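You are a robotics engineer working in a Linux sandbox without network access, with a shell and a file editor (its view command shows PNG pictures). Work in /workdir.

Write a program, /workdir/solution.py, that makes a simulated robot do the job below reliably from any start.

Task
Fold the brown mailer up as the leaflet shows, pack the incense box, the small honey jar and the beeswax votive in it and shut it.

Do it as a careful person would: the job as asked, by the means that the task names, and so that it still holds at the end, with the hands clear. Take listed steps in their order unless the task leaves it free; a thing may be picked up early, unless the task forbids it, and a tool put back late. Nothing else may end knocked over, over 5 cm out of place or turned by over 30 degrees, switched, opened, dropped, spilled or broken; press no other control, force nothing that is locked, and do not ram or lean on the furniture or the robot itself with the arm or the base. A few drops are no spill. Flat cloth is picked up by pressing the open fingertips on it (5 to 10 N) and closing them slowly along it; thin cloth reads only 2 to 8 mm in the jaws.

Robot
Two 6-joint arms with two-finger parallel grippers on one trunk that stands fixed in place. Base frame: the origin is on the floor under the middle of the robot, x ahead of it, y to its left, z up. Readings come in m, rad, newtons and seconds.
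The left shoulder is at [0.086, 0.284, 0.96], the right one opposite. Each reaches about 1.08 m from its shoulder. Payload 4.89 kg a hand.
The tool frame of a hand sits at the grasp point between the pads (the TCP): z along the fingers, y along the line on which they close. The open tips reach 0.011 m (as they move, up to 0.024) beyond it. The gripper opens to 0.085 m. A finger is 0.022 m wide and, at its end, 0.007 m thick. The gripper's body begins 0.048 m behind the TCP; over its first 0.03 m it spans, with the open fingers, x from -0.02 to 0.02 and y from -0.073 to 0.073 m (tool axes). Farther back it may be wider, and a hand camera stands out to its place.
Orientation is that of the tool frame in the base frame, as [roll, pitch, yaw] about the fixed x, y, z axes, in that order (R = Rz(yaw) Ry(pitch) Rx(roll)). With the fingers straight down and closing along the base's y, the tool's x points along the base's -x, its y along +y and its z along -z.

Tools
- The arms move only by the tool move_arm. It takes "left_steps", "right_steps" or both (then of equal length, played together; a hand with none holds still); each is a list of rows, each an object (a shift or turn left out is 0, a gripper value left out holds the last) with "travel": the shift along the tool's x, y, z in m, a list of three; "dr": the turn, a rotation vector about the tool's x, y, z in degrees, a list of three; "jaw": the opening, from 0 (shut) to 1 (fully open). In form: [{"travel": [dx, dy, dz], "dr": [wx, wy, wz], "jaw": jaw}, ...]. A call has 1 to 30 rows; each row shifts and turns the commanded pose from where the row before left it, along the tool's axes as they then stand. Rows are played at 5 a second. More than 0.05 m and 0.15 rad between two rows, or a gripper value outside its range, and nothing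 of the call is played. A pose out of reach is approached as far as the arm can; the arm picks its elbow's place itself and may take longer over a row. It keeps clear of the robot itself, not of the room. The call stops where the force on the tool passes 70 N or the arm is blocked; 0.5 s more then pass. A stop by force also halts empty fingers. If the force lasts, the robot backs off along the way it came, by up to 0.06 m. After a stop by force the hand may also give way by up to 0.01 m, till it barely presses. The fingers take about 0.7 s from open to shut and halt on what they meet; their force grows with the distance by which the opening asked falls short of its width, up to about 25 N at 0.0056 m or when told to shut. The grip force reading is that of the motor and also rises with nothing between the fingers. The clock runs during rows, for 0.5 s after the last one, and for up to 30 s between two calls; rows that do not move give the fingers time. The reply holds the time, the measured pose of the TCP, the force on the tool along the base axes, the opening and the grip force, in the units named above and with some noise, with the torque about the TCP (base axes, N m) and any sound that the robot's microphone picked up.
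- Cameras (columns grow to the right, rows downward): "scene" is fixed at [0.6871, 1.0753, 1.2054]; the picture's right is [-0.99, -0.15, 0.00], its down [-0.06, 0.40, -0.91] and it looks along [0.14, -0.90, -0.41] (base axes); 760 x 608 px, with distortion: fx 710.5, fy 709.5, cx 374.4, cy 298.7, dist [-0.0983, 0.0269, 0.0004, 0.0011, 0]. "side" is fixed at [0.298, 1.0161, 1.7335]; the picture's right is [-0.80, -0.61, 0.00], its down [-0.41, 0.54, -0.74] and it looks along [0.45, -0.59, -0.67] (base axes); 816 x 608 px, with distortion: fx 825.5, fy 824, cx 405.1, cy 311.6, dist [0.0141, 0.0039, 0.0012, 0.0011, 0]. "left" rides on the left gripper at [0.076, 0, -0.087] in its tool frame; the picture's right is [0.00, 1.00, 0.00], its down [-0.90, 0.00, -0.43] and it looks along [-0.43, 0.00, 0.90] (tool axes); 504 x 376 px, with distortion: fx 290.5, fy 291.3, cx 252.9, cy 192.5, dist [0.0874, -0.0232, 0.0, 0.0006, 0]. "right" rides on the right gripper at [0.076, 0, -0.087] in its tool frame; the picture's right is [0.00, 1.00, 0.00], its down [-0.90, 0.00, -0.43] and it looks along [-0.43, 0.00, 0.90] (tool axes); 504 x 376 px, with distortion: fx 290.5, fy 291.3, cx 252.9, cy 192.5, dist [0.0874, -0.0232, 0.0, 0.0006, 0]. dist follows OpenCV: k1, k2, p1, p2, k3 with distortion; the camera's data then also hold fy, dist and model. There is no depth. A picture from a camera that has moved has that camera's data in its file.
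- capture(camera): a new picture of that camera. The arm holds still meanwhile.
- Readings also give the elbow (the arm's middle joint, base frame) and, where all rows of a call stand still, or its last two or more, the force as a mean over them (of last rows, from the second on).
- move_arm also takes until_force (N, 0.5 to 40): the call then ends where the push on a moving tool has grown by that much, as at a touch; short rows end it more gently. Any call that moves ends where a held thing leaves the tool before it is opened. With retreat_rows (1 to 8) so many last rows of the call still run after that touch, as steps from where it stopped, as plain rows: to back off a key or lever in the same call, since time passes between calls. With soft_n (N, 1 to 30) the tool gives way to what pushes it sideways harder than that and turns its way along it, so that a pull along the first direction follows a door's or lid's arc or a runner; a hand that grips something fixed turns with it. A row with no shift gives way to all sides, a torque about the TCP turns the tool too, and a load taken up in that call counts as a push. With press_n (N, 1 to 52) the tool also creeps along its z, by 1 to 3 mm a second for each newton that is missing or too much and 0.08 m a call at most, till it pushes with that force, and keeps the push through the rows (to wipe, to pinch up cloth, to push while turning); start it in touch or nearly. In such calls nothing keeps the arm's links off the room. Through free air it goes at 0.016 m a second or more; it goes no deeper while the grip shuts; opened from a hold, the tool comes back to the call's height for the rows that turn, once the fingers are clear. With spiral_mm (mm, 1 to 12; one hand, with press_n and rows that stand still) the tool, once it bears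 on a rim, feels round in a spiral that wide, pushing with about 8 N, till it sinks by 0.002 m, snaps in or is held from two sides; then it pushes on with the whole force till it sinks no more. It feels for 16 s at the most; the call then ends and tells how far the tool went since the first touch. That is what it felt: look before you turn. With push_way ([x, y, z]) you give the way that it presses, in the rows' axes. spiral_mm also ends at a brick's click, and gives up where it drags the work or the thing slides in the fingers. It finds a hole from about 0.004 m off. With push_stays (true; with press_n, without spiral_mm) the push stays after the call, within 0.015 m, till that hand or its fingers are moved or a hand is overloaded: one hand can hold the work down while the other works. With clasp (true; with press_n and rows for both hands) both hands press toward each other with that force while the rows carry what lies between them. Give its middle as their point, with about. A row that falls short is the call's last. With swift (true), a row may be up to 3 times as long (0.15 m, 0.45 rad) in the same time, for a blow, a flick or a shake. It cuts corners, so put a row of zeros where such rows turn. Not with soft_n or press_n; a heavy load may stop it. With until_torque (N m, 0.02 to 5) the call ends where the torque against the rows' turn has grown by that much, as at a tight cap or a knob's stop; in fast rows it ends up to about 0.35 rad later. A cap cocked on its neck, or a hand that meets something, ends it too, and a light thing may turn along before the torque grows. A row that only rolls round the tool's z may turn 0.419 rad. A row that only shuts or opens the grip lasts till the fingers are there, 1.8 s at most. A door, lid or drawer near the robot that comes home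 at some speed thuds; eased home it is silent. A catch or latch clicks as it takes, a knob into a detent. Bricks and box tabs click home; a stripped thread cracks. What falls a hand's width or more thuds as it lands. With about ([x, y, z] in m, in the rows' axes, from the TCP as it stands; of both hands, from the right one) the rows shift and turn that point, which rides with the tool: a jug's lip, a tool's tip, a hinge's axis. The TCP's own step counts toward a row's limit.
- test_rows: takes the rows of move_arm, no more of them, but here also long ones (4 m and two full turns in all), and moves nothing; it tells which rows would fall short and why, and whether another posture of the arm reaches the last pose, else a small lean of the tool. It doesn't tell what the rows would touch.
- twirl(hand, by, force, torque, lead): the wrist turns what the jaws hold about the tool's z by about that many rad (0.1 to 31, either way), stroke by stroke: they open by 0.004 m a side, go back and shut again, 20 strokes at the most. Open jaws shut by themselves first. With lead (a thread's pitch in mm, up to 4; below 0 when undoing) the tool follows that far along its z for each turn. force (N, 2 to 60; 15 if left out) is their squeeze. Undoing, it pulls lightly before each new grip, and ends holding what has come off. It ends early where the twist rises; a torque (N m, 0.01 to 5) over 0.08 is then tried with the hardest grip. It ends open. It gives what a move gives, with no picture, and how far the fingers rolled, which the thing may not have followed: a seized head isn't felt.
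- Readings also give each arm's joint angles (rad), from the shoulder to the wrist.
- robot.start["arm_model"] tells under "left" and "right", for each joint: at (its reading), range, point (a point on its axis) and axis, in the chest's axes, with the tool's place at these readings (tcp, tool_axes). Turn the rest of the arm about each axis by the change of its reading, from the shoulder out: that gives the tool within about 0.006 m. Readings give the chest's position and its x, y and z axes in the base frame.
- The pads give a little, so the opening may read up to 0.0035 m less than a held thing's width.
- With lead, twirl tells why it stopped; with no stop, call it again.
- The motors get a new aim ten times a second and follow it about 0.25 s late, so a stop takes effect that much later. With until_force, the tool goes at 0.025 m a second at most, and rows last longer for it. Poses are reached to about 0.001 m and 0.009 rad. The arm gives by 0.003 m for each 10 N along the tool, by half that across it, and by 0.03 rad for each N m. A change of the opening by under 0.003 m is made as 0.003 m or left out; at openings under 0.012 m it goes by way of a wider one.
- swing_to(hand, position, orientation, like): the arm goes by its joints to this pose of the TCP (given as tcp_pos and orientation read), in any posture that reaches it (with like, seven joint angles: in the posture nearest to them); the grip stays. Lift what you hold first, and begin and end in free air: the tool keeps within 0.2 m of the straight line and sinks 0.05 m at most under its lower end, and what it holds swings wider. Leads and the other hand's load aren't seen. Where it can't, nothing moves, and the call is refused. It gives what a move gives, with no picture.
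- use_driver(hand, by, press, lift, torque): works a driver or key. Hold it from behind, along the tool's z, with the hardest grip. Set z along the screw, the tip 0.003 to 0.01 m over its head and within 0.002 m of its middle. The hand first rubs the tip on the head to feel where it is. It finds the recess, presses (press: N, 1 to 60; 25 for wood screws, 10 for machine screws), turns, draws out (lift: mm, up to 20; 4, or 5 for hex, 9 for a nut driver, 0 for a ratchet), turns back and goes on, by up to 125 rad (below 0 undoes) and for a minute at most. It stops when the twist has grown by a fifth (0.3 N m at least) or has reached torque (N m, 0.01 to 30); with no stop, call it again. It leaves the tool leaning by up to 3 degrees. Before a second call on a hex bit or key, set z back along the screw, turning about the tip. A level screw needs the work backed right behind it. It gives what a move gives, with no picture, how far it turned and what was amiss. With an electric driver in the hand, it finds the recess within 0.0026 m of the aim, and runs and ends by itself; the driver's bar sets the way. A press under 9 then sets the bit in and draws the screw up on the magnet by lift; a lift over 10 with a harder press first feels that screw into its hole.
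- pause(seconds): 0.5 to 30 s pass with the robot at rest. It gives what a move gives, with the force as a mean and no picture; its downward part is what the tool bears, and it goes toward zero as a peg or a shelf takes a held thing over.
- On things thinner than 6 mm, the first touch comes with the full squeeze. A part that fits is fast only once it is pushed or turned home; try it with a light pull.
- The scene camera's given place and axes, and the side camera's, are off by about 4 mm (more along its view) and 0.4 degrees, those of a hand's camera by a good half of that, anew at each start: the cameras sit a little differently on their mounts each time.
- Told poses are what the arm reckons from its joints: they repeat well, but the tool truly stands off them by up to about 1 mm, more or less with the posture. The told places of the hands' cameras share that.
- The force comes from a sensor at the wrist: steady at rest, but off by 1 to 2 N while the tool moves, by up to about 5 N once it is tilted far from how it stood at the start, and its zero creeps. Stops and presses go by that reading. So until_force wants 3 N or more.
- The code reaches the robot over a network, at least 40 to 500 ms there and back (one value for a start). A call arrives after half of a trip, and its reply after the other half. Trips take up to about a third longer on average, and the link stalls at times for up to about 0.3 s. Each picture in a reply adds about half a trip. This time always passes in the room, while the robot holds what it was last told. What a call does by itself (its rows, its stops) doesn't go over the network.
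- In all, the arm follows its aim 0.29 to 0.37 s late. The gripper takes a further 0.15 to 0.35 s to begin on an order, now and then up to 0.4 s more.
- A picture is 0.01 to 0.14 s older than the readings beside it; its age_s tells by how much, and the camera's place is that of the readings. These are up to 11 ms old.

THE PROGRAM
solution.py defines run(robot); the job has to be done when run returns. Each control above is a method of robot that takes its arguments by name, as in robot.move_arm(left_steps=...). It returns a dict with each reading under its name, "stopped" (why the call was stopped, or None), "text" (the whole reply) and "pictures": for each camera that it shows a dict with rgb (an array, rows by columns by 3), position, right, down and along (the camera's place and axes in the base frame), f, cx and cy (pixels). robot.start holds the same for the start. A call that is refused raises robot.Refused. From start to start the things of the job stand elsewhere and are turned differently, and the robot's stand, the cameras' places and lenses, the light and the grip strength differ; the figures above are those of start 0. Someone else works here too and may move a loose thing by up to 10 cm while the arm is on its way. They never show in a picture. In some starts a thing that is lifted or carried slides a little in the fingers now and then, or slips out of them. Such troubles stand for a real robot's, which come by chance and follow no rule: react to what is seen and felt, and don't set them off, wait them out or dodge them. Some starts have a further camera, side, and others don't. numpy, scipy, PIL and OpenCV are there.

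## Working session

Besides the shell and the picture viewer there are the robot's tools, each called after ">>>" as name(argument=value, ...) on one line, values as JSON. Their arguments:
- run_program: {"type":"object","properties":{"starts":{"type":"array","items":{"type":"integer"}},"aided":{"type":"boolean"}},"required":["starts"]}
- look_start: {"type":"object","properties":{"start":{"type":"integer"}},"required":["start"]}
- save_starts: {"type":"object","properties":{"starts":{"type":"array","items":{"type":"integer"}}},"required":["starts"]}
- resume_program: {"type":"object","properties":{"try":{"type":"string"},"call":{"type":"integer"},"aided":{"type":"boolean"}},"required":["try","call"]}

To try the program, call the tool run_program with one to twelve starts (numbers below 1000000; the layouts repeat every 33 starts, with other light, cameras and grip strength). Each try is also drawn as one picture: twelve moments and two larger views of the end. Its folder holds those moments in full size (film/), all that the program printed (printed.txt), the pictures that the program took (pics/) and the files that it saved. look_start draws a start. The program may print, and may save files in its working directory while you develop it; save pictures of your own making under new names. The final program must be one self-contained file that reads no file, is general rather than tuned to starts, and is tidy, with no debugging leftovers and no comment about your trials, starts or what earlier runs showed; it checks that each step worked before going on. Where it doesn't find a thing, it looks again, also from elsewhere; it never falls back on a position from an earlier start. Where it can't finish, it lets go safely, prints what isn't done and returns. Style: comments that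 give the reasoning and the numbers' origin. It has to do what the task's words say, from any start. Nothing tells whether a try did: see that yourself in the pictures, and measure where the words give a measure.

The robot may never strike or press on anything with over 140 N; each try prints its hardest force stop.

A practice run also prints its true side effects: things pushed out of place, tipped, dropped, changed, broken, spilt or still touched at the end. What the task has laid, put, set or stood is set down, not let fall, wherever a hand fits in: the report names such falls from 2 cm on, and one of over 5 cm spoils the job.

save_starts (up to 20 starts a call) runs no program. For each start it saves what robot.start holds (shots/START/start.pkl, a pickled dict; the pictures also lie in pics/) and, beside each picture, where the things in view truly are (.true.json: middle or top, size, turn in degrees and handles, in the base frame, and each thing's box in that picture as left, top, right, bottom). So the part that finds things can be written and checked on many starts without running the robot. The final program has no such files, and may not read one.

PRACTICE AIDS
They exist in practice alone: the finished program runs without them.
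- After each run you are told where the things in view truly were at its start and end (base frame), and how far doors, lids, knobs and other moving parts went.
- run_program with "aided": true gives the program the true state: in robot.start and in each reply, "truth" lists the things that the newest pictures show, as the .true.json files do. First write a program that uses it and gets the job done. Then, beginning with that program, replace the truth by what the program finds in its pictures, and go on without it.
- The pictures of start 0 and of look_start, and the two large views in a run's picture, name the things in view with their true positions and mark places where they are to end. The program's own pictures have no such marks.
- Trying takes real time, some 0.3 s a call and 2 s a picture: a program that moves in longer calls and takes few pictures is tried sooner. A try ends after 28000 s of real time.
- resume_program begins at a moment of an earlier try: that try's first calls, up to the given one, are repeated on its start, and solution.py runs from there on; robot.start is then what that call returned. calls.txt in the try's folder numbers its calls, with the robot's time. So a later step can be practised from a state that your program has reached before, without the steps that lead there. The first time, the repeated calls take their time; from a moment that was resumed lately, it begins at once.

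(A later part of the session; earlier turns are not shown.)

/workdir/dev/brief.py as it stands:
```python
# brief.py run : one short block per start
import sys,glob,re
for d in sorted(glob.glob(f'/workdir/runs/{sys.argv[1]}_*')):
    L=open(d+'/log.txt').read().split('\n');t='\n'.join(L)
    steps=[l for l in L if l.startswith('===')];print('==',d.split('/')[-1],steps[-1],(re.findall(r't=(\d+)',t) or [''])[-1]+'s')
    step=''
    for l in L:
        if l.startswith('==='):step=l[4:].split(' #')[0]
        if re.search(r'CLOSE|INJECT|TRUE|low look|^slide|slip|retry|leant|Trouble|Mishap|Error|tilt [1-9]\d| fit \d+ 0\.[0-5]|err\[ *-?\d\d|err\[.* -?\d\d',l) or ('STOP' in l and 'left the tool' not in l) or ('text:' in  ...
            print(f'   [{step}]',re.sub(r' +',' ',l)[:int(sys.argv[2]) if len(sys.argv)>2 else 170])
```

>>> run_program(starts=[52,29,14,11,17,19,23,31], aided=true)

```text
start 52: the program ran to its end; ended at 872 s after 445 calls; force stops 0; side effects: gift honey was dropped, not set down; small honey jar was let fall 7 cm into its place; picture: runs/044_start52/film.png
truly, at the start (base frame, m): brown mailer middle [0.74, 0.198, 0.741], turned -103.0 degrees; incense box middle [0.997, -0.084, 0.753], turned -165.0 degrees; brown mailer inside top [0.744, 0.197, 0.743], turned -103.0 degrees; small honey jar middle [0.932, 0.451, 0.759], turned 112.0 degrees; beeswax votive middle [0.83, 0.466, 0.756], turned -23.0 degrees; brown mailer left front ear middle [0.689, 0.337, 0.741], turned to -0.0 degrees (shut 90.0, open 0.0); brown mailer right front ear middle [0.632, 0.097, 0.741], turned to -0.0 degrees (shut 90.0, open 0.0); brown mailer right inner wall middle [0.694, 0.002, 0.741], turned to 0.0 degrees (shut 90.0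, open 0.0); brown mailer right wall top middle [0.701, 0.035, 0.741], turned to 0.0 degrees (shut 90.0, open 0.0); brown mailer right outer wall middle [0.709, 0.068, 0.741], turned to -0.0 degrees (shut 90.0, open 0.0); brown mailer left inner wall middle [0.787, 0.394, 0.741], turned to 0.0 degrees (shut 90.0, open 0.0); brown mailer left wall top middle [0.779, 0.361, 0.741], turned to 0.0 degrees (shut 90.0, open 0.0); brown mailer left outer wall middle [0.771, 0.328, 0.741], turned to -0.0 degrees (shut 90.0, open 0.0); brown mailer front wall middle [0.66, 0.217, 0.741], turned to -0.0 degrees (shut 90.0, open 0.0); brown mailer right back ear middle [0.791, 0.059, 0.741], turned to 0.0 degrees (shut 90.0, open 0.0); brown mailer left back ear middle [0.848, 0.299, 0.741], turned to 0.0 degrees (shut 90.0, open 0.0)
truly, at the end (base frame, m): brown mailer middle [0.708, 0.094, 0.741], turned -86.0 degrees; incense box middle [0.714, 0.035, 0.756], turned -177.0 degrees; brown mailer inside top [0.712, 0.095, 0.743], turned -86.0 degrees; small honey jar middle [0.693, 0.144, 0.762], turned 117.0 degrees; beeswax votive middle [0.738, 0.078, 0.759], turned -13.0 degrees; brown mailer right wall top middle [0.715, -0.006, 0.803], turned to 81.8 degrees (shut 90.0, open 0.0); brown mailer left wall top middle [0.7, 0.194, 0.803], turned to 81.8 degrees (shut 90.0, open 0.0); brown mailer right front ear middle [0.685, -0.008, 0.771], turned to 89.5 degrees (shut 90.0, open 0.0); brown mailer left front ear middle [0.671, 0.192, 0.771], turned to 89.5 degrees (shut 90.0, open 0.0); brown mailer right outer wall middle [0.715, -0.009, 0.772], turned to 89.6 degrees (shut 90.0, open 0.0); brown mailer left outer wall middle [0.7, 0.198, 0.772], turned to 89.6 degrees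 (shut 90.0, open 0.0); brown mailer right lid wing middle [0.715, 0.002, 0.778], turned to 89.0 degrees (shut 90.0, open 0.0); brown mailer right inner wall middle [0.715, -0.002, 0.774], turned to 97.4 degrees (shut 90.0, open 0.0); brown mailer left inner wall middle [0.701, 0.191, 0.774], turned to 97.5 degrees (shut 90.0, open 0.0); brown mailer left lid wing middle [0.702, 0.187, 0.778], turned to 89.0 degrees (shut 90.0, open 0.0); brown mailer left back ear middle [0.729, 0.196, 0.77], turned to 89.5 degrees (shut 90.0, open 0.0)
truly, parts that move: brown mailer left front ear turns from 90 (shut) to 0 (open) degrees: -0 at the start, -78.8 to 152.7 on the way, 89.5 at the end; brown mailer right front ear turns from 90 (shut) to 0 (open) degrees: -0 at the start, -78.8 to 152.1 on the way, 89.5 at the end; brown mailer right inner wall turns from 90 (shut) to 0 (open) degrees: 0 at the start, 0 to 105.6 on the way, 97.4 at the end; brown mailer right wall top turns from 90 (shut) to 0 (open) degrees: 0 at the start, 0 to 99 on the way, 81.8 at the end; brown mailer right outer wall turns from 90 (shut) to 0 (open) degrees: -0 at the start, -0 to 90.3 on the way, 89.6 at the end; brown mailer left inner wall turns from 90 (shut) to 0 (open) degrees: 0 at the start, 0 to 109.8 on the way, 97.5 at the end; brown mailer left wall top turns from 90 (shut) to 0 (open) degrees: 0 at the start, 0 to 93.5 on the way, 81.8 at the end; brown mailer left outer wall turns from 90 (shut) to 0 (open) degrees: -0 at the start, -0.1 to 90.3 on the way, 89.6 at the end

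start 29: the program ran to its end; ended at 1314 s after 650 calls; force stops 0; side effects: none; picture: runs/044_start29/film.png
truly, at the start (base frame, m): brown mailer middle [0.728, 0.15, 0.741], turned -87.0 degrees; incense box middle [0.858, -0.131, 0.753], turned -126.0 degrees; brown mailer inside top [0.732, 0.15, 0.743], turned -87.0 degrees; small honey jar middle [1.014, 0.314, 0.759], turned -75.0 degrees; beeswax votive middle [0.815, 0.362, 0.756], turned 113.0 degrees; brown mailer left front ear middle [0.641, 0.269, 0.741], turned to -0.0 degrees (shut 90.0, open 0.0); brown mailer left inner wall middle [0.719, 0.351, 0.741], turned to 0.0 degrees (shut 90.0, open 0.0); brown mailer left wall top middle [0.72, 0.318, 0.741], turned to 0.0 degrees (shut 90.0, open 0.0); brown mailer left outer wall middle [0.722, 0.284, 0.741], turned to -0.0 degrees (shut 90.0, open 0.0); brown mailer front wall middle [0.645, 0.146, 0.741], turned to -0.0 degrees (shut 90.0, open 0.0); brown mailer right inner wall middle [0.737, -0.051, 0.741], turned to 0.0 degrees (shut 90.0, open 0.0); brown mailer left back ear middle [0.804, 0.276, 0.741], turned to 0.0 degrees (shut 90.0, open 0.0); brown mailer right front ear middle [0.652, 0.023, 0.741], turned to -0.0 degrees (shut 90.0, open 0.0); brown mailer right wall top middle [0.736, -0.018, 0.741], turned to 0.0 degrees (shut 90.0, open 0.0); brown mailer right outer wall middle [0.734, 0.016, 0.741], turned to -0.0 degrees (shut 90.0, open 0.0); brown mailer back wall middle [0.811, 0.154, 0.741], turned to -0.0 degrees (shut 90.0, open 0.0)
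truly, at the end (base frame, m): brown mailer middle [0.694, 0.009, 0.741], turned -90.0 degrees; incense box middle [0.706, -0.05, 0.756], turned -179.0 degrees; brown mailer inside top [0.698, 0.009, 0.743], turned -90.0 degrees; small honey jar middle [0.72, 0.083, 0.766], turned 180.0 degrees; beeswax votive middle [0.723, 0.009, 0.76], turned 96.0 degrees
truly, parts that move: brown mailer left front ear turns from 90 (shut) to 0 (open) degrees: -0 at the start, -78 to 152.6 on the way, 89.5 at the end; brown mailer left inner wall turns from 90 (shut) to 0 (open) degrees: 0 at the start, 0 to 109.3 on the way, 97.5 at the end; brown mailer left wall top turns from 90 (shut) to 0 (open) degrees: 0 at the start, 0 to 90.6 on the way, 81.8 at the end; brown mailer left outer wall turns from 90 (shut) to 0 (open) degrees: -0 at the start, -0.1 to 90.2 on the way, 89.6 at the end; brown mailer front wall turns from 90 (shut) to 0 (open) degrees: -0 at the start, -0 to 162.8 on the way, 89.5 at the end; brown mailer right inner wall turns from 90 (shut) to 0 (open) degrees: 0 at the start, 0 to 109 on the way, 97.6 at the end; brown mailer left back ear turns from 90 (shut) to 0 (open) degrees: 0 at the start, -78.7 to 153.6 on the way, 89.5 at the end; brown mailer right front ear turns from 90 (shut) to 0 (open) degrees: -0 at the start, -78 to 153.6 on the way, 89.5 at the end

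start 14: the program ran to its end; ended at 812 s after 418 calls; force stops 0; side effects: beeswax votive was let fall 3 cm into its place; picture: runs/044_start14/film.png
truly, at the start (base frame, m): brown mailer middle [0.785, 0.332, 0.741], turned 150.0 degrees; incense box middle [0.824, -0.001, 0.753], turned 41.0 degrees; brown mailer inside top [0.783, 0.329, 0.743], turned 150.0 degrees; small honey jar middle [0.738, 0.68, 0.759], turned 114.0 degrees; beeswax votive middle [0.792, 0.557, 0.756], turned -158.0 degrees; brown mailer tuck flap middle [0.663, 0.123, 0.741], turned to -0.0 degrees (shut 90.0, open 0.0); brown mailer lid middle [0.703, 0.19, 0.741], turned to -0.0 degrees (shut 90.0, open 0.0); brown mailer right lid wing middle [0.604, 0.247, 0.741], turned to 0.0 degrees (shut 90.0, open 0.0); brown mailer right inner wall middle [0.611, 0.433, 0.741], turned to -0.0 degrees (shut 90.0, open 0.0); brown mailer left lid wing middle [0.801, 0.132, 0.741], turned to 0.0 degrees (shut 90.0, open 0.0); brown mailer right wall top middle [0.64, 0.416, 0.741], turned to -0.0 degrees (shut 90.0, open 0.0); brown mailer back wall middle [0.743, 0.26, 0.741], turned to -0.0 degrees (shut 90.0, open 0.0); brown mailer right back ear middle [0.638, 0.323, 0.741], turned to 0.0 degrees (shut 90.0, open 0.0); brown mailer right outer wall middle [0.669, 0.399, 0.741], turned to -0.0 degrees (shut 90.0, open 0.0); brown mailer left back ear middle [0.851, 0.2, 0.741], turned to 0.0 degrees (shut 90.0, open 0.0); brown mailer right front ear middle [0.72, 0.464, 0.741], turned to -0.0 degrees (shut 90.0, open 0.0)
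truly, at the end (base frame, m): brown mailer middle [0.718, 0.079, 0.741], turned -128.0 degrees; incense box middle [0.683, 0.029, 0.756], turned -38.0 degrees; brown mailer inside top [0.721, 0.076, 0.743], turned -128.0 degrees; small honey jar middle [0.738, 0.68, 0.759], turned 114.0 degrees; beeswax votive middle [0.734, 0.057, 0.76], turned 146.0 degrees
truly, parts that move: brown mailer tuck flap turns from 90 (shut) to 0 (open) degrees: -0 at the start, -5 to 18.8 on the way, 6.5 at the end; brown mailer lid turns from 90 (shut) to 0 (open) degrees: -0 at the start, -1.8 to 89 on the way, 50.9 at the end; brown mailer right lid wing turns from 90 (shut) to 0 (open) degrees: 0 at the start, -31.4 to 0.1 on the way, -13.5 at the end; brown mailer right inner wall turns from 90 (shut) to 0 (open) degrees: -0 at the start, -0 to 106.1 on the way, 91.9 at the end; brown mailer left lid wing turns from 90 (shut) to 0 (open) degrees: 0 at the start, -13.6 to 0.1 on the way, -13.6 at the end; brown mailer right wall top turns from 90 (shut) to 0 (open) degrees: -0 at the start, -0 to 97.9 on the way, 87.5 at the end; brown mailer back wall turns from 90 (shut) to 0 (open) degrees: -0 at the start, -0 to 163.1 on the way, 89.4 at the end; brown mailer right back ear turns from 90 (shut) to 0 (open) degrees: 0 at the start, -78.8 to 156.1 on the way, 89.5 at the end

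start 11: the program ran to its end; ended at 513 s after 274 calls; force stops 0; side effects: none; picture: runs/044_start11/film.png
truly, at the start (base frame, m): brown mailer middle [0.772, 0.211, 0.741], turned -88.0 degrees; incense box middle [0.995, -0.009, 0.753], turned 0.0 degrees; brown mailer inside top [0.776, 0.211, 0.743], turned -88.0 degrees; small honey jar middle [0.776, 0.538, 0.759], turned 58.0 degrees; beeswax votive middle [0.885, 0.55, 0.756], turned 175.0 degrees; brown mailer right front ear middle [0.695, 0.086, 0.741], turned to -0.0 degrees (shut 90.0, open 0.0); brown mailer right inner wall middle [0.779, 0.01, 0.741], turned to 0.0 degrees (shut 90.0, open 0.0); brown mailer right wall top middle [0.778, 0.044, 0.741], turned to 0.0 degrees (shut 90.0, open 0.0); brown mailer right outer wall middle [0.777, 0.077, 0.741], turned to -0.0 degrees (shut 90.0, open 0.0); brown mailer front wall middle [0.69, 0.208, 0.741], turned to -0.0 degrees (shut 90.0, open 0.0); brown mailer left front ear middle [0.686, 0.331, 0.741], turned to -0.0 degrees (shut 90.0, open 0.0); brown mailer left inner wall middle [0.765, 0.412, 0.741], turned to 0.0 degrees (shut 90.0, open 0.0); brown mailer right back ear middle [0.858, 0.091, 0.741], turned to 0.0 degrees (shut 90.0, open 0.0); brown mailer left wall top middle [0.766, 0.379, 0.741], turned to 0.0 degrees (shut 90.0, open 0.0); brown mailer left outer wall middle [0.768, 0.345, 0.741], turned to -0.0 degrees (shut 90.0, open 0.0); brown mailer back wall middle [0.855, 0.214, 0.741], turned to -0.0 degrees (shut 90.0, open 0.0)
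truly, at the end (base frame, m): brown mailer middle [0.701, 0.11, 0.741], turned -92.0 degrees; incense box middle [0.699, 0.027, 0.764], turned -2.0 degrees; brown mailer inside top [0.705, 0.109, 0.743], turned -92.0 degrees; small honey jar middle [0.776, 0.538, 0.759], turned 58.0 degrees; beeswax votive middle [0.885, 0.55, 0.756], turned 175.0 degrees; brown mailer left lid wing middle [0.759, 0.222, 0.854], turned to 0.1 degrees (shut 90.0, open 0.0)
truly, parts that move: brown mailer right front ear turns from 90 (shut) to 0 (open) degrees: -0 at the start, -78.8 to 151.9 on the way, 89.5 at the end; brown mailer right inner wall turns from 90 (shut) to 0 (open) degrees: 0 at the start, 0 to 106.8 on the way, 97.8 at the end; brown mailer right wall top turns from 90 (shut) to 0 (open) degrees: 0 at the start, 0 to 99 on the way, 82.4 at the end; brown mailer right outer wall turns from 90 (shut) to 0 (open) degrees: -0 at the start, -0 to 90.3 on the way, 89.6 at the end; brown mailer front wall turns from 90 (shut) to 0 (open) degrees: -0 at the start, -0 to 163.2 on the way, 89.3 at the end; brown mailer left front ear turns from 90 (shut) to 0 (open) degrees: -0 at the start, -78.8 to 153.9 on the way, 89.5 at the end; brown mailer left inner wall turns from 90 (shut) to 0 (open) degrees: 0 at the start, 0 to 110.7 on the way, 97.7 at the end; brown mailer right back ear turns from 90 (shut) to 0 (open) degrees: 0 at the start, -78.8 to 154.4 on the way, 89.5 at the end

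start 17: the program ran to its end; ended at 1079 s after 461 calls; force stops 0; side effects: none; picture: runs/044_start17/film.png
truly, at the start (base frame, m): brown mailer middle [0.767, 0.232, 0.741], turned -101.0 degrees; incense box middle [0.854, -0.002, 0.753], turned -98.0 degrees; brown mailer inside top [0.771, 0.231, 0.743], turned -101.0 degrees; small honey jar middle [1.052, 0.387, 0.759], turned 44.0 degrees; beeswax votive middle [0.916, 0.421, 0.756], turned -16.0 degrees; brown mailer left front ear middle [0.71, 0.368, 0.741], turned to -0.0 degrees (shut 90.0, open 0.0); brown mailer right inner wall middle [0.729, 0.034, 0.741], turned to 0.0 degrees (shut 90.0, open 0.0); brown mailer right front ear middle [0.663, 0.126, 0.741], turned to -0.0 degrees (shut 90.0, open 0.0); brown mailer right wall top middle [0.735, 0.067, 0.741], turned to 0.0 degrees (shut 90.0, open 0.0); brown mailer front wall middle [0.686, 0.247, 0.741], turned to -0.0 degrees (shut 90.0, open 0.0); brown mailer right outer wall middle [0.741, 0.1, 0.741], turned to -0.0 degrees (shut 90.0, open 0.0); brown mailer left wall top middle [0.799, 0.396, 0.741], turned to 0.0 degrees (shut 90.0, open 0.0); brown mailer left outer wall middle [0.792, 0.363, 0.741], turned to -0.0 degrees (shut 90.0, open 0.0); brown mailer left inner wall middle [0.805, 0.429, 0.741], turned to 0.0 degrees (shut 90.0, open 0.0)
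truly, at the end (base frame, m): brown mailer middle [0.723, 0.098, 0.741], turned -93.0 degrees; incense box middle [0.724, 0.038, 0.756], turned 177.0 degrees; brown mailer inside top [0.727, 0.097, 0.743], turned -93.0 degrees; small honey jar middle [0.709, 0.15, 0.762], turned 39.0 degrees; beeswax votive middle [0.74, 0.097, 0.76], turned -32.0 degrees; brown mailer tuck flap middle [0.666, 0.101, 0.862], turned to 42.2 degrees (shut 90.0, open 0.0); brown mailer right lid wing middle [0.715, 0.005, 0.816], turned to 88.6 degrees (shut 90.0, open 0.0); brown mailer left lid wing middle [0.725, 0.19, 0.816], turned to 88.5 degrees (shut 90.0, open 0.0); brown mailer lid middle [0.733, 0.097, 0.833], turned to 51.4 degrees (shut 90.0, open 0.0); brown mailer right wall top middle [0.717, -0.002, 0.803], turned to 82.0 degrees (shut 90.0, open 0.0); brown mailer left wall top middle [0.728, 0.198, 0.803], turned to 82.5 degrees (shut 90.0, open 0.0); brown mailer right inner wall middle [0.717, 0.001, 0.773], turned to 97.2 degrees (shut 90.0, open 0.0); brown mailer right outer wall middle [0.717, -0.006, 0.772], turned to 89.6 degrees (shut 90.0, open 0.0); brown mailer left inner wall middle [0.728, 0.194, 0.773], turned to 96.8 degrees (shut 90.0, open 0.0); brown mailer left outer wall middle [0.729, 0.201, 0.772], turned to 89.6 degrees (shut 90.0, open 0.0); brown mailer right front ear middle [0.688, -0.001, 0.77], turned to 89.5 degrees (shut 90.0, open 0.0)
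truly, parts that move: brown mailer left front ear turns from 90 (shut) to 0 (open) degrees: -0 at the start, -78.8 to 155.3 on the way, 89.5 at the end; brown mailer right inner wall turns from 90 (shut) to 0 (open) degrees: 0 at the start, 0 to 106.3 on the way, 97.2 at the end; brown mailer right front ear turns from 90 (shut) to 0 (open) degrees: -0 at the start, -78.8 to 151.9 on the way, 89.5 at the end; brown mailer right wall top turns from 90 (shut) to 0 (open) degrees: 0 at the start, 0 to 99 on the way, 82 at the end; brown mailer front wall turns from 90 (shut) to 0 (open) degrees: -0 at the start, -0 to 163.1 on the way, 90.9 at the end; brown mailer right outer wall turns from 90 (shut) to 0 (open) degrees: -0 at the start, -0 to 90.4 on the way, 89.6 at the end; brown mailer left wall top turns from 90 (shut) to 0 (open) degrees: 0 at the start, 0 to 97.9 on the way, 82.5 at the end; brown mailer left outer wall turns from 90 (shut) to 0 (open) degrees: -0 at the start, -0.1 to 90.3 on the way, 89.6 at the end

start 19: the program ran to its end; ended at 810 s after 406 calls; force stops 0; side effects: none; picture: runs/044_start19/film.png
truly, at the start (base frame, m): brown mailer middle [0.74, 0.198, 0.741], turned -103.0 degrees; incense box middle [0.997, -0.084, 0.753], turned -165.0 degrees; brown mailer inside top [0.744, 0.197, 0.743], turned -103.0 degrees; small honey jar middle [0.932, 0.451, 0.759], turned 112.0 degrees; beeswax votive middle [0.83, 0.466, 0.756], turned -23.0 degrees; brown mailer right inner wall middle [0.694, 0.002, 0.741], turned to 0.0 degrees (shut 90.0, open 0.0); brown mailer right wall top middle [0.701, 0.035, 0.741], turned to 0.0 degrees (shut 90.0, open 0.0); brown mailer right outer wall middle [0.709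, 0.068, 0.741], turned to -0.0 degrees (shut 90.0, open 0.0); brown mailer right front ear middle [0.632, 0.097, 0.741], turned to -0.0 degrees (shut 90.0, open 0.0); brown mailer right back ear middle [0.791, 0.059, 0.741], turned to 0.0 degrees (shut 90.0, open 0.0); brown mailer left front ear middle [0.689, 0.336, 0.741], turned to -0.0 degrees (shut 90.0, open 0.0); brown mailer right lid wing middle [0.874, 0.048, 0.741], turned to 0.0 degrees (shut 90.0, open 0.0); brown mailer front wall middle [0.66, 0.217, 0.741], turned to -0.0 degrees (shut 90.0, open 0.0); brown mailer left wall top middle [0.779, 0.361, 0.741], turned to 0.0 degrees (shut 90.0, open 0.0); brown mailer left inner wall middle [0.787, 0.393, 0.741], turned to 0.0 degrees (shut 90.0, open 0.0); brown mailer left outer wall middle [0.771, 0.328, 0.741], turned to -0.0 degrees (shut 90.0, open 0.0)
truly, at the end (base frame, m): brown mailer middle [0.698, 0.097, 0.741], turned -90.0 degrees; incense box middle [0.701, 0.037, 0.756], turned 179.0 degrees; brown mailer inside top [0.702, 0.097, 0.743], turned -90.0 degrees; small honey jar middle [0.686, 0.147, 0.762], turned 91.0 degrees; beeswax votive middle [0.716, 0.097, 0.76], turned -43.0 degrees; brown mailer right wall top middle [0.698, -0.004, 0.803], turned to 80.8 degrees (shut 90.0, open 0.0); brown mailer left wall top middle [0.699, 0.197, 0.803], turned to 82.2 degrees (shut 90.0, open 0.0); brown mailer right front ear middle [0.668, -0.003, 0.771], turned to 89.5 degrees (shut 90.0, open 0.0); brown mailer left front ear middle [0.669, 0.197, 0.771], turned to 89.5 degrees (shut 90.0, open 0.0); brown mailer right outer wall middle [0.697, -0.007, 0.772], turned to 89.6 degrees (shut 90.0, open 0.0); brown mailer right inner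 wall middle [0.698, 0.0, 0.774], turned to 98.4 degrees (shut 90.0, open 0.0); brown mailer right lid wing middle [0.699, 0.004, 0.778], turned to 89.0 degrees (shut 90.0, open 0.0); brown mailer left outer wall middle [0.699, 0.2, 0.772], turned to 89.6 degrees (shut 90.0, open 0.0); brown mailer left inner wall middle [0.699, 0.193, 0.773], turned to 97.1 degrees (shut 90.0, open 0.0); brown mailer left lid wing middle [0.7, 0.189, 0.778], turned to 89.0 degrees (shut 90.0, open 0.0); brown mailer right back ear middle [0.726, -0.004, 0.77], turned to 89.5 degrees (shut 90.0, open 0.0)
truly, parts that move: brown mailer right inner wall turns from 90 (shut) to 0 (open) degrees: 0 at the start, 0 to 106.5 on the way, 98.4 at the end; brown mailer right wall top turns from 90 (shut) to 0 (open) degrees: 0 at the start, 0 to 99 on the way, 80.8 at the end; brown mailer right outer wall turns from 90 (shut) to 0 (open) degrees: -0 at the start, -0 to 90.4 on the way, 89.6 at the end; brown mailer right front ear turns from 90 (shut) to 0 (open) degrees: -0 at the start, -78.8 to 154.8 on the way, 89.5 at the end; brown mailer right back ear turns from 90 (shut) to 0 (open) degrees: 0 at the start, -78.8 to 154.3 on the way, 89.5 at the end; brown mailer left front ear turns from 90 (shut) to 0 (open) degrees: -0 at the start, -78.8 to 149.8 on the way, 89.5 at the end; brown mailer right lid wing turns from 90 (shut) to 0 (open) degrees: 0 at the start, 0 to 165.2 on the way, 89 at the end; brown mailer front wall turns from 90 (shut) to 0 (open) degrees: -0 at the start, -0 to 163.3 on the way, 89.2 at the end

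start 23: the program ran to its end; ended at 804 s after 410 calls; force stops 0; side effects: gift honey was dropped, not set down; small honey jar was let fall 8 cm into its place; picture: runs/044_start23/film.png
truly, at the start (base frame, m): brown mailer middle [0.743, 0.298, 0.741], turned 28.0 degrees; incense box middle [0.836, -0.054, 0.753], turned 160.0 degrees; brown mailer inside top [0.741, 0.302, 0.743], turned 28.0 degrees; small honey jar middle [0.886, 0.632, 0.759], turned 40.0 degrees; beeswax votive middle [0.747, 0.628, 0.756], turned -155.0 degrees; brown mailer left front ear middle [0.672, 0.169, 0.741], turned to -0.0 degrees (shut 90.0, open 0.0); brown mailer left inner wall middle [0.565, 0.205, 0.741], turned to -0.0 degrees (shut 90.0, open 0.0); brown mailer left wall top middle [0.595, 0.22, 0.741], turned to -0.0 degrees (shut 90.0, open 0.0); brown mailer left lid wing middle [0.566, 0.391, 0.741], turned to 0.0 degrees (shut 90.0, open 0.0); brown mailer left outer wall middle [0.625, 0.236, 0.741], turned to -0.0 degrees (shut 90.0, open 0.0); brown mailer left back ear middle [0.597, 0.313, 0.741], turned to 0.0 degrees (shut 90.0, open 0.0); brown mailer tuck flap middle [0.631, 0.513, 0.741], turned to -0.0 degrees (shut 90.0, open 0.0); brown mailer lid middle [0.667, 0.444, 0.741], turned to -0.0 degrees (shut 90.0, open 0.0); brown mailer front wall middle [0.782, 0.225, 0.741], turned to -0.0 degrees (shut 90.0, open 0.0); brown mailer back wall middle [0.705, 0.372, 0.741], turned to -0.0 degrees (shut 90.0, open 0.0)
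truly, at the end (base frame, m): brown mailer middle [0.7, 0.097, 0.741], turned -88.0 degrees; incense box middle [0.704, 0.035, 0.756], turned 178.0 degrees; brown mailer inside top [0.704, 0.097, 0.743], turned -88.0 degrees; small honey jar middle [0.686, 0.147, 0.762], turned 32.0 degrees; beeswax votive middle [0.73, 0.076, 0.759], turned -176.0 degrees; brown mailer right wall top middle [0.703, -0.003, 0.803], turned to 80.3 degrees (shut 90.0, open 0.0); brown mailer left wall top middle [0.697, 0.197, 0.803], turned to 81.2 degrees (shut 90.0, open 0.0); brown mailer right front ear middle [0.673, -0.004, 0.771], turned to 89.5 degrees (shut 90.0, open 0.0); brown mailer left front ear middle [0.667, 0.196, 0.771], turned to 89.5 degrees (shut 90.0, open 0.0); brown mailer right outer wall middle [0.703, -0.006, 0.772], turned to 89.6 degrees (shut 90.0, open 0.0); brown mailer left outer wall middle [0.697, 0.2, 0.772], turned to 89.6 degrees (shut 90.0, open 0.0); brown mailer right inner wall middle [0.703, 0.001, 0.774], turned to 98.9 degrees (shut 90.0, open 0.0); brown mailer right lid wing middle [0.704, 0.005, 0.778], turned to 89.0 degrees (shut 90.0, open 0.0); brown mailer left inner wall middle [0.697, 0.193, 0.774], turned to 98.1 degrees (shut 90.0, open 0.0); brown mailer left lid wing middle [0.699, 0.189, 0.778], turned to 89.0 degrees (shut 90.0, open 0.0); brown mailer left back ear middle [0.726, 0.198, 0.77], turned to 89.5 degrees (shut 90.0, open 0.0)
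truly, parts that move: brown mailer left front ear turns from 90 (shut) to 0 (open) degrees: -0 at the start, -78.2 to 157.3 on the way, 89.5 at the end; brown mailer left inner wall turns from 90 (shut) to 0 (open) degrees: -0 at the start, -0 to 109.7 on the way, 98.1 at the end; brown mailer left wall top turns from 90 (shut) to 0 (open) degrees: -0 at the start, -0 to 92.4 on the way, 81.2 at the end; brown mailer left lid wing turns from 90 (shut) to 0 (open) degrees: 0 at the start, 0 to 168.2 on the way, 89 at the end; brown mailer left outer wall turns from 90 (shut) to 0 (open) degrees: -0 at the start, -0.1 to 90.3 on the way, 89.6 at the end; brown mailer left back ear turns from 90 (shut) to 0 (open) degrees: 0 at the start, -78.8 to 152.9 on the way, 89.5 at the end; brown mailer tuck flap turns from 90 (shut) to 0 (open) degrees: -0 at the start, -3.3 to 116.5 on the way, 88.2 at the end; brown mailer lid turns from 90 (shut) to 0 (open) degrees: -0 at the start, -21 to 91.4 on the way, 91.4 at the end

start 31: the program ran to its end; ended at 953 s after 439 calls; force stops 0; side effects: gift incense was dropped, not set down; gift honey was dropped, not set down; incense box was let fall 6 cm into its place; small honey jar was let fall 7 cm into its place; picture: runs/044_start31/film.png
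truly, at the start (base frame, m): brown mailer middle [0.787, 0.23, 0.741], turned -85.0 degrees; incense box middle [1.007, -0.016, 0.753], turned 12.0 degrees; brown mailer inside top [0.791, 0.23, 0.743], turned -85.0 degrees; small honey jar middle [0.802, 0.518, 0.759], turned 128.0 degrees; beeswax votive middle [0.908, 0.428, 0.756], turned -30.0 degrees; brown mailer right front ear middle [0.715, 0.1, 0.741], turned to -0.0 degrees (shut 90.0, open 0.0); brown mailer right inner wall middle [0.803, 0.029, 0.741], turned to 0.0 degrees (shut 90.0, open 0.0); brown mailer right wall top middle [0.8, 0.062, 0.741], turned to 0.0 degrees (shut 90.0, open 0.0); brown mailer right outer wall middle [0.797, 0.096, 0.741], turned to -0.0 degrees (shut 90.0, open 0.0); brown mailer left front ear middle [0.695, 0.346, 0.741], turned to -0.0 degrees (shut 90.0, open 0.0); brown mailer front wall middle [0.704, 0.223, 0.741], turned to -0.0 degrees (shut 90.0, open 0.0); brown mailer left inner wall middle [0.771, 0.43, 0.741], turned to 0.0 degrees (shut 90.0, open 0.0); brown mailer left wall top middle [0.773, 0.397, 0.741], turned to 0.0 degrees (shut 90.0, open 0.0); brown mailer left outer wall middle [0.776, 0.363, 0.741], turned to -0.0 degrees (shut 90.0, open 0.0); brown mailer right back ear middle [0.878, 0.114, 0.741], turned to 0.0 degrees (shut 90.0, open 0.0)
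truly, at the end (base frame, m): brown mailer middle [0.699, 0.097, 0.741], turned -87.0 degrees; incense box middle [0.704, 0.036, 0.756], turned 1.0 degrees; brown mailer inside top [0.703, 0.097, 0.743], turned -87.0 degrees; small honey jar middle [0.684, 0.146, 0.762], turned 120.0 degrees; beeswax votive middle [0.729, 0.078, 0.759], turned -36.0 degrees; brown mailer left wall top middle [0.694, 0.197, 0.803], turned to 83.9 degrees (shut 90.0, open 0.0); brown mailer right wall top middle [0.703, -0.003, 0.803], turned to 81.4 degrees (shut 90.0, open 0.0); brown mailer right front ear middle [0.674, -0.004, 0.771], turned to 89.5 degrees (shut 90.0, open 0.0); brown mailer left front ear middle [0.664, 0.196, 0.771], turned to 89.5 degrees (shut 90.0, open 0.0); brown mailer left outer wall middle [0.694, 0.2, 0.772], turned to 89.6 degrees (shut 90.0, open 0.0); brown mailer right outer wall middle [0.704, -0.006, 0.772], turned to 89.6 degrees (shut 90.0, open 0.0); brown mailer right inner wall middle [0.703, 0.001, 0.774], turned to 97.9 degrees (shut 90.0, open 0.0); brown mailer right lid wing middle [0.704, 0.005, 0.778], turned to 89.0 degrees (shut 90.0, open 0.0); brown mailer left lid wing middle [0.695, 0.189, 0.778], turned to 89.0 degrees (shut 90.0, open 0.0); brown mailer left inner wall middle [0.694, 0.193, 0.773], turned to 95.3 degrees (shut 90.0, open 0.0); brown mailer left back ear middle [0.723, 0.198, 0.77], turned to 89.5 degrees (shut 90.0, open 0.0)
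truly, parts that move: brown mailer right front ear turns from 90 (shut) to 0 (open) degrees: -0 at the start, -78.8 to 154.5 on the way, 89.5 at the end; brown mailer right inner wall turns from 90 (shut) to 0 (open) degrees: 0 at the start, 0 to 108.9 on the way, 97.9 at the end; brown mailer right wall top turns from 90 (shut) to 0 (open) degrees: 0 at the start, 0 to 99 on the way, 81.4 at the end; brown mailer right outer wall turns from 90 (shut) to 0 (open) degrees: -0 at the start, -0 to 90.3 on the way, 89.6 at the end; brown mailer left front ear turns from 90 (shut) to 0 (open) degrees: -0 at the start, -78.8 to 154.7 on the way, 89.5 at the end; brown mailer front wall turns from 90 (shut) to 0 (open) degrees: -0 at the start, -0 to 163.1 on the way, 89.3 at the end; brown mailer left inner wall turns from 90 (shut) to 0 (open) degrees: 0 at the start, 0 to 108.9 on the way, 95.3 at the end; brown mailer left wall top turns from 90 (shut) to 0 (open) degrees: 0 at the start, 0 to 98.5 on the way, 83.9 at the end
```

```bash
cd /workdir && python3 dev/brief.py 044 175 | sed -E 's/ L(top|inner)=[^ ]+//g; s/ R(top|inner)=[^ ]+//g' | grep -v "retry after: injected" | awk '{k=$0} {print}' | cut -c1-190 | head -150
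```

```text
== 044_start11 === pack #214 486s
   [pack]  INJECT drop incense box at [ 84. 1. 109.]
   [pack] slip #232 t=456 inc err[ 248.2 -208.5] tilt 90
   [pack] look #239 t=464 (697,99,-90) err(-0.2,-0.7,-0.1) TRUE inc [73. 2. 24.] yaw 88 tilt 90
   [pack] refound incense box 0.46 #239 t=464 inc err[ 1.5 -5. ] tilt 90 inc in[73. 2. 24.] yaw 88 tilt 90
   [pack] retry after: the incense box didn't come between the fingers #245 t=479 box off(4,11,-2) tilt 0 
   [pack] look #250 t=486 (701,109,-92) err(0.4,-0.9,-0.0) TRUE inc [83. 1. 24.] yaw 90 tilt 90
   [pack]  raise Trouble(f"the {name} is lost from sight")
   [pack] <run_path>.Trouble: the incense box is lost from sight
== 044_start14 === pack #198 782s
   [pack]  INJECT drop incense box at [186. -1. 109.]
   [pack] slip #216 t=461 inc err[ -12.9 -153. ] tilt 0
   [pack] look #223 t=470 (697,100,-90) err(-0.6,0.3,-0.0) TRUE inc [186. -1. 13.] yaw 90 tilt 0
   [pack] look #262 t=544 (698,97,-90) err(-0.1,0.1,0.0) TRUE inc [60. 3. 16.] yaw 90 tilt 0
   [pack]  INJECT drop votive at [ 0. 18. 84.]
   [pack] slip #271 t=568 vot err[ 75.2 460.5] tilt 0
   [pack] look #278 t=578 (698,97,-90) err(0.0,-0.0,-0.0) TRUE vot [ 0. 19. 20.] yaw -87 tilt 0
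   [pack] refound votive 0.63 #278 t=578 vot err[ 0.8 -0. ] tilt 0 vot in[ 0. 19. 20.] yaw -87 tilt 0
   [pack] slide votive (2.5, 'right', 180, 30) by [-15.7 -0. 0. ] #278 t=578 
   [pack] look #295 t=610 (704,100,-93) err(0.4,0.2,0.5) TRUE vot [-0. 20. 20.] yaw -84 tilt 0
   [pack] slide votive (2.5, 'right', 180, 30) by [-16.1 1. 0. ] #295 t=610 
   [pack] look #312 t=641 (710,102,-97) err(0.4,0.3,0.1) TRUE inc [60. 3. 16.] yaw 89 tilt 0 TRUE vot [-0. 20. 20.] yaw -83 tilt 0
   [pack] slide votive (np.float64(2.6176554103722527), 'left', 180, 30) by [-16.7 1.8 0. ] #312 t=641 
   [pack] look #329 t=672 (717,99,-94) err(1.6,-0.0,0.4) TRUE inc [60. 4. 16.] yaw 90 tilt 0 TRUE vot [-0. 21. 20.] yaw -84 tilt 0
   [pack] slide votive (np.float64(2.580997358804434), 'right', 180, 30) by [-17. 0.7 0. ] #329 t=672 
   [pack] look #345 t=703 (723,101,-97) err(0.8,0.4,-0.4) TRUE vot [-1. 22. 20.] yaw -83 tilt 0
   [pack] refound votive 0.59 #345 t=703 vot err[ 1.1 -0.4] tilt 0 vot in[-1. 22. 20.] yaw -83 tilt 0
   [pack] slide votive (np.float64(3.039500780849277), 'right', 180, 30) by [-18.3 2.3 0. ] #345 t=703 
   [pack] look #361 t=735 (729,103,-101) err(0.9,0.4,-0.0) TRUE inc [60. 4. 16.] yaw 89 tilt 0 TRUE vot [ 3. 27. 20.] yaw -92 tilt 0
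   [pack] refound votive 0.47 #361 t=735 vot err[ 1.9 -0.9] tilt 0 vot in[ 3. 27. 20.] yaw -92 tilt 0
   [pack] retry after: the votive didn't come between the fingers #365 t=747 box off(0,-8,11) tilt 89 lid=89 Rwing=-31 flap=16
   [pack]  fit 81 0.16
   [pack]  fit 208 0.38
   [pack]  fit 96 0.18
   [pack]  fit 144 0.26
   [pack]  fit 20 0.05
   [pack]  fit 252 0.33
   [pack]  fit 482 0.48
   [pack]  fit 486 0.48
   [pack]  fit 548 0.49
   [pack] look #394 t=782 (720,79,-129) err(1.7,-0.2,-0.6) lid=34/89 TRUE inc [61. 3. 16.] yaw 90 tilt 0 TRUE vot [ 7. 26. 20.] yaw -86 t
   [pack]  raise Trouble(f"the {name} is lost from sight")
   [pack] <run_path>.Trouble: the votive is lost from sight
== 044_start17 === shut #410 1078s
   [pack]  INJECT drop incense box at [245. -2. 70.]
   [pack] slip #236 t=548 inc err[ 19.9 -93.9] tilt 0
   [pack] look #243 t=559 (693,100,-90) err(-1.8,-0.0,-0.1) TRUE inc [247. -2. 13.] yaw -91 tilt 0
   [pack] look #262 t=606 (693,97,-90) err(-1.6,-0.5,0.0) TRUE inc [59. 5. 16.] yaw -90 tilt 0
   [pack]  INJECT drop votive at [-231. -1. 114.]
   [pack] slip #271 t=631 vot err[205.1 94.1] tilt 0
   [pack] look #278 t=642 (693,96,-90) err(-1.6,-0.6,-0.0) TRUE vot [-229. 15. 17.] yaw 61 tilt 0
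   [pack] look #294 t=680 (694,97,-90) err(-1.0,-0.2,-0.2) TRUE vot [ 0. 19. 20.] yaw 61 tilt 0
   [pack] refound votive 0.64 #294 t=680 vot err[ 0.1 -0.7] tilt 0 vot in[ 0. 19. 20.] yaw 61 tilt 0
   [pack]  INJECT drop honey jar at [-189. -5. 121.]
   [pack] slip #323 t=744 hon err[289.1 86.8] tilt 0
   [pack] look #330 t=755 (694,97,-90) err(-1.2,-0.3,-0.2) TRUE hon [-191. -3. 19.] yaw 133 tilt 0
   [pack] look #366 t=832 (694,97,-90) err(-1.0,0.0,-0.2) TRUE hon [-51. -11. 22.] yaw 130 tilt 0
   [pack] refound honey jar 0.53 #366 t=832 hon err[-0.7 -0. ] tilt 0 hon in[-51. -11. 22.] yaw 130 tilt 0
   [shut] look #427 t=995 (716,96,-90) err(-0.8,-1.0,-0.3) back=90/86 lid=48/48 flap=39/37 TRUE inc [60. 4. 16.] yaw -90 tilt 0 TRUE hon 
   [shut] look #444 t=1036 (722,97,-93) err(-2.0,-0.5,-0.4) back=90/91 flap=43/43 TRUE inc [60. 4. 16.] yaw -91 tilt 0 TRUE hon [-52. -17
   [shut]  raise Trouble(self.trouble)
   [shut] <run_path>.Trouble: it didn't stay as it was put
== 044_start19 === END 804s
   [lay]  fit 606 0.58
   [lay]  fit 609 0.59
   [pack]  INJECT drop incense box at [25. 2. 79.]
   [pack] slip #252 t=489 inc err[ 245.8 -254.9] tilt 0
   [pack] look #259 t=500 (697,100,-90) err(-1.3,0.7,-0.4) TRUE inc [23. 5. 16.] yaw -92 tilt 0
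   [pack] refound incense box 0.93 #259 t=500 inc err[-0.7 0.4] tilt 0 inc in[23. 5. 16.] yaw -92 tilt 0
   [pack] look #276 t=535 (697,96,-90) err(-1.9,0.7,-0.3) TRUE inc [59. 3. 16.] yaw -90 tilt 0
   [pack]  INJECT drop votive at [-352. 107. 87.]
   [pack] slip #285 t=554 vot err[16.9 29.4] tilt 0
   [pack] look #292 t=563 (697,96,-90) err(-1.8,0.9,-0.2) TRUE vot [-342. 113. 17.] yaw 60 tilt 0
   [pack] look #308 t=597 (697,96,-90) err(-1.7,1.1,-0.3) TRUE vot [-1. 18. 20.] yaw 47 tilt 0
   [pack] refound votive 0.62 #308 t=597 vot err[-1.1 0.5] tilt 0 vot in[-1. 18. 20.] yaw 47 tilt 0
   [pack]  INJECT drop honey jar at [-203. -5. 121.]
   [pack]  text: 619.2 ['heard: thud']
   [pack] slip #317 t=619 hon err[237. 124.1] tilt 0
   [pack] look #324 t=628 (697,96,-90) err(-1.7,1.0,-0.4) TRUE hon [-232. -4. 19.] yaw -179 tilt 0
   [pack] look #340 t=659 (697,97,-90) err(-1.6,0.5,-0.4) TRUE hon [-51. -12. 22.] yaw -179 tilt 0
   [pack] refound honey jar 0.69 #340 t=659 hon err[-0.5 1.4] tilt 0 hon in[-51. -12. 22.] yaw -179 tilt 0
   [shut] low look 86.54962663804432 #405 t=804 
== 044_start23 === END 800s
   [pack]  INJECT drop incense box at [245. -2. 96.]
   [pack] slip #217 t=428 box off(3,1,0) tilt 0 inc err[ 32.2 -95.7] tilt 0
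   [pack] look #224 t=437 (695,100,-90) err(-2.4,-1.1,-0.0) TRUE inc [246. -2. 13.] yaw -90 tilt 0
   [pack] look #243 t=476 (695,96,-90) err(-2.3,-0.6,0.1) TRUE inc [60. 2. 16.] yaw -91 tilt 0
   [pack]  INJECT drop votive at [-245. -2. 75.]
   [pack] slip #252 t=498 vot err[ 55.3 290. ] tilt 0
   [pack] look #259 t=507 (695,96,-90) err(-2.2,-0.6,0.0) TRUE vot [-240. -4. 17.] yaw -97 tilt 0
   [pack] look #275 t=538 (695,96,-90) err(-2.0,-1.5,-0.1) TRUE vot [ 1. 19. 20.] yaw -98 tilt 0
   [pack] refound votive 0.64 #275 t=538 box off(2,2,0) tilt 0 vot err[-1.2 -2. ] tilt 0 vot in[ 1. 19. 20.] yaw -98 tilt 0
   [pack]  INJECT drop honey jar at [-50. -13. 121.]
   [pack] slip #284 t=562 box off(2,2,0) tilt 0 hon err[201.8 478.2] tilt 0
   [pack] look #291 t=570 (695,97,-90) err(-2.0,-1.4,-0.0) TRUE hon [-54. -13. 22.] yaw 108 tilt 0
   [pack] refound honey jar 0.41 #291 t=570 hon err[-1.6 -0.2] tilt 0 hon in[-54. -13. 22.] yaw 108 tilt 0
   [pack] slide honey jar (np.float64(3.7143309557911173), 'left', 180, 10) by [ 16.7 -44.1 0. ] #291 t=570 
   [pack] look #306 t=597 (700,96,-87) err(-1.9,-1.4,-0.3) TRUE inc [62. 2. 16.] yaw -93 tilt 0 TRUE hon [-10. 1. 22.] yaw 108 tilt 0 TRU
   [pack] refound honey jar 0.35 #330 t=624 inc err[-8.5 1.4] tilt 0 hon err[-0.3 -1.6] tilt 0 hon in[-10. 1. 22.] yaw 108 tilt 0 vot err[-18.2 18.4] tilt 0 vot in[22. 30. 20.] yaw -88 
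   [pack] look #344 t=653 (700,95,-87) err(-1.9,-0.7,-0.4) TRUE hon [-51. -12. 22.] yaw 121 tilt 0
   [pack] refound honey jar 0.44 #344 t=653 hon err[-0.8 0. ] tilt 0 hon in[-51. -12. 22.] yaw 121 tilt 0
   [shut] low look 86.97105058810158 #409 t=800 
== 044_start29 === pack #227 1278s
   [pack]  INJECT drop incense box at [157. -1. 109.]
   [pack] slip #245 t=548 inc err[ 133.5 -167.5] tilt 0
   [pack] look #252 t=559 (696,100,-90) err(-1.8,0.0,0.4) TRUE inc [156. 1. 13.] yaw -90 tilt 0
   [pack] retry after: the incense box didn't come between the fingers #266 t=585 box off(2,2,-0) tilt 0 
   [pack] retry after: the incense box didn't come between the fingers #285 t=618 
   [pack] retry after: the incense box didn't come between the fingers #304 t=651 
   [pack] retry after: the incense box didn't come between the fingers #323 t=684 
   [pack] retry after: the incense box didn't come between the fingers #342 t=716 
   [pack] retry after: the incense box didn't come between the fingers #361 t=751 
   [pack] look #405 t=841 (699,101,-89) err(-1.1,-0.2,-0.3) TRUE inc [59. 4. 16.] yaw -90 tilt 0
   [pack]  INJECT drop votive at [-216. -0. 114.]
   [pack] slip #414 t=865 vot err[105.8 91.1] tilt 0
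   [pack] look #421 t=875 (699,101,-89) err(-1.2,0.1,-0.3) TRUE vot [-228. 14. 17.] yaw -177 tilt 0
   [pack] look #437 t=910 (699,101,-89) err(-0.9,0.2,-0.5) TRUE vot [ 0. 20. 20.] yaw -176 tilt 0
   [pack] refound votive 0.58 #437 t=910 vot err[-1. 0.1] tilt 0 vot in[ 0. 20. 20.] yaw -176 tilt 0
   [pack]  INJECT drop honey jar at [-92. -11. 121.]
   [pack] slip #466 t=970 hon err[262.7 188. ] tilt 90
   [pack] look #473 t=980 (699,101,-89) err(-0.8,-0.1,-0.5) TRUE hon [-71. -9. 26.] yaw 90 tilt 90
   [pack] refound honey jar 0.23 #473 t=980 hon err[-0.8 1.6] tilt 90 hon in[-71. -9. 26.] yaw 90 tilt 90
   [pack] look #487 t=1014 (699,71,-89) err(-1.1,-0.4,0.5) TRUE inc [59. 5. 16.] yaw -90 tilt 0 TRUE hon [-76. -10. 26.] yaw 90 tilt 90 T
   [pack] refound honey jar 0.26 #487 t=1014 inc err[-0. 30.9] tilt 0 hon err[-1.5 0.8] tilt 90 hon in[-76. -10. 26.] yaw 90 tilt 90 vot err[-0.9 30. ] tilt 0
   [pack] look #501 t=1048 (695,40,-89) err(-1.5,-0.4,0.1) TRUE inc [59. 10. 16.] yaw -89 tilt 0 TRUE hon [-76. -2. 26.] yaw 90 tilt 90 T
   [pack] refound honey jar 0.22 #501 t=1048 inc err[-2.5 31.7] tilt 0 inc in[59. 10. 16.] yaw -89 tilt 0 hon err[-1.8 0. ] tilt 90 hon in[-76. -2. 26.] yaw 90 tilt 90 vot err[ 0.3 31.6
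   [pack] look #515 t=1081 (688,8,-89) err(-0.4,0.0,0.3) TRUE inc [59. 11. 16.] yaw -89 tilt 0 TRUE hon [-76. -1. 26.] yaw 90 tilt 90 TRU
   [pack] refound honey jar 0.31 #523 t=1093 inc err[ 8. 31.6] tilt 0 hon err[ 1.9 -7.5] tilt 90 vot err[ 7.1 32.6] tilt 0 vot in[ 0. 23. 20.] yaw -174 tilt 0
   [pack] retry after: the honey jar didn't come between the fingers #527 t=1108 box off(5,1,-1) tilt 1 lid=-4 flap=19
   [pack] look #532 t=1115 (693,9,-90) err(-1.2,0.1,-0.1) lid=4/-1 TRUE inc [59. 12. 16.] yaw -89 tilt 0 TRUE hon [-74. 26. 26.] yaw -90 
   [pack] refound honey jar 0.37 #548 t=1138 inc err[-4.8 -0.2] tilt 0 hon err[ 395. -603.9] tilt 90 vot err[-10.7 -0.3] tilt 0 vot in[ 0. 29. 20.] yaw -174 tilt 0
   [pack] slide honey jar (4.0, 'right', 150, 48) by [-79.4 42.3 0. ] #548 t=1138 
   [pack] retry after: the fingertips didn't land where they should #557 t=1158 
   [pack] look #562 t=1166 (693,9,-90) err(-0.9,0.0,-0.1) lid=4/-1 TRUE hon [-74. 26. 26.] yaw -90 tilt 90
   [pack] refound honey jar 0.36 #570 t=1178 hon err[ 354.8 -604.4] tilt 90
   [pack] retry after: the honey jar isn't where it was #574 t=1188 
   [pack] look #579 t=1197 (693,9,-90) err(-1.2,0.1,-0.0) lid=4/-1 TRUE hon [-74. 26. 26.] yaw -90 tilt 90
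   [pack] refound honey jar 0.35 #587 t=1208 hon err[ 393.8 -604.1] tilt 90
   [pack] slide honey jar (4.0, 'right', 150, 48) by [-79.2 42.7 0. ] #587 t=1208 
   [pack] retry after: the fingertips didn't land where they should #596 t=1228 
   [pack] look #601 t=1237 (693,9,-90) err(-0.9,0.3,-0.0) lid=4/-1 TRUE hon [-74. 26. 26.] yaw -90 tilt 90
   [pack] refound honey jar 0.36 #617 t=1260 hon err[ 239.5 -605. ] tilt 90
   [pack] retry after: the honey jar isn't where it was #621 t=1270 
   [pack] look #626 t=1278 (693,9,-90) err(-1.1,0.0,-0.0) lid=4/-1 TRUE hon [-74. 26. 26.] yaw -90 tilt 90
   [pack]  raise Trouble(f"the {name} is lost from sight")
   [pack] <run_path>.Trouble: the honey jar is lost from sight
== 044_start31 === END 948s
   [pack]  INJECT drop incense box at [25. 2. 94.]
   [pack] slip #234 t=514 inc err[ 255.5 -256. ] tilt 0 hon err[-5.1 -5. ] tilt 0 vot err[-3.3 -4.2] tilt 0
   [pack] look #241 t=524 (691,101,-90) err(-2.1,-0.4,-0.1) TRUE inc [26. 2. 16.] yaw 89 tilt 0
```

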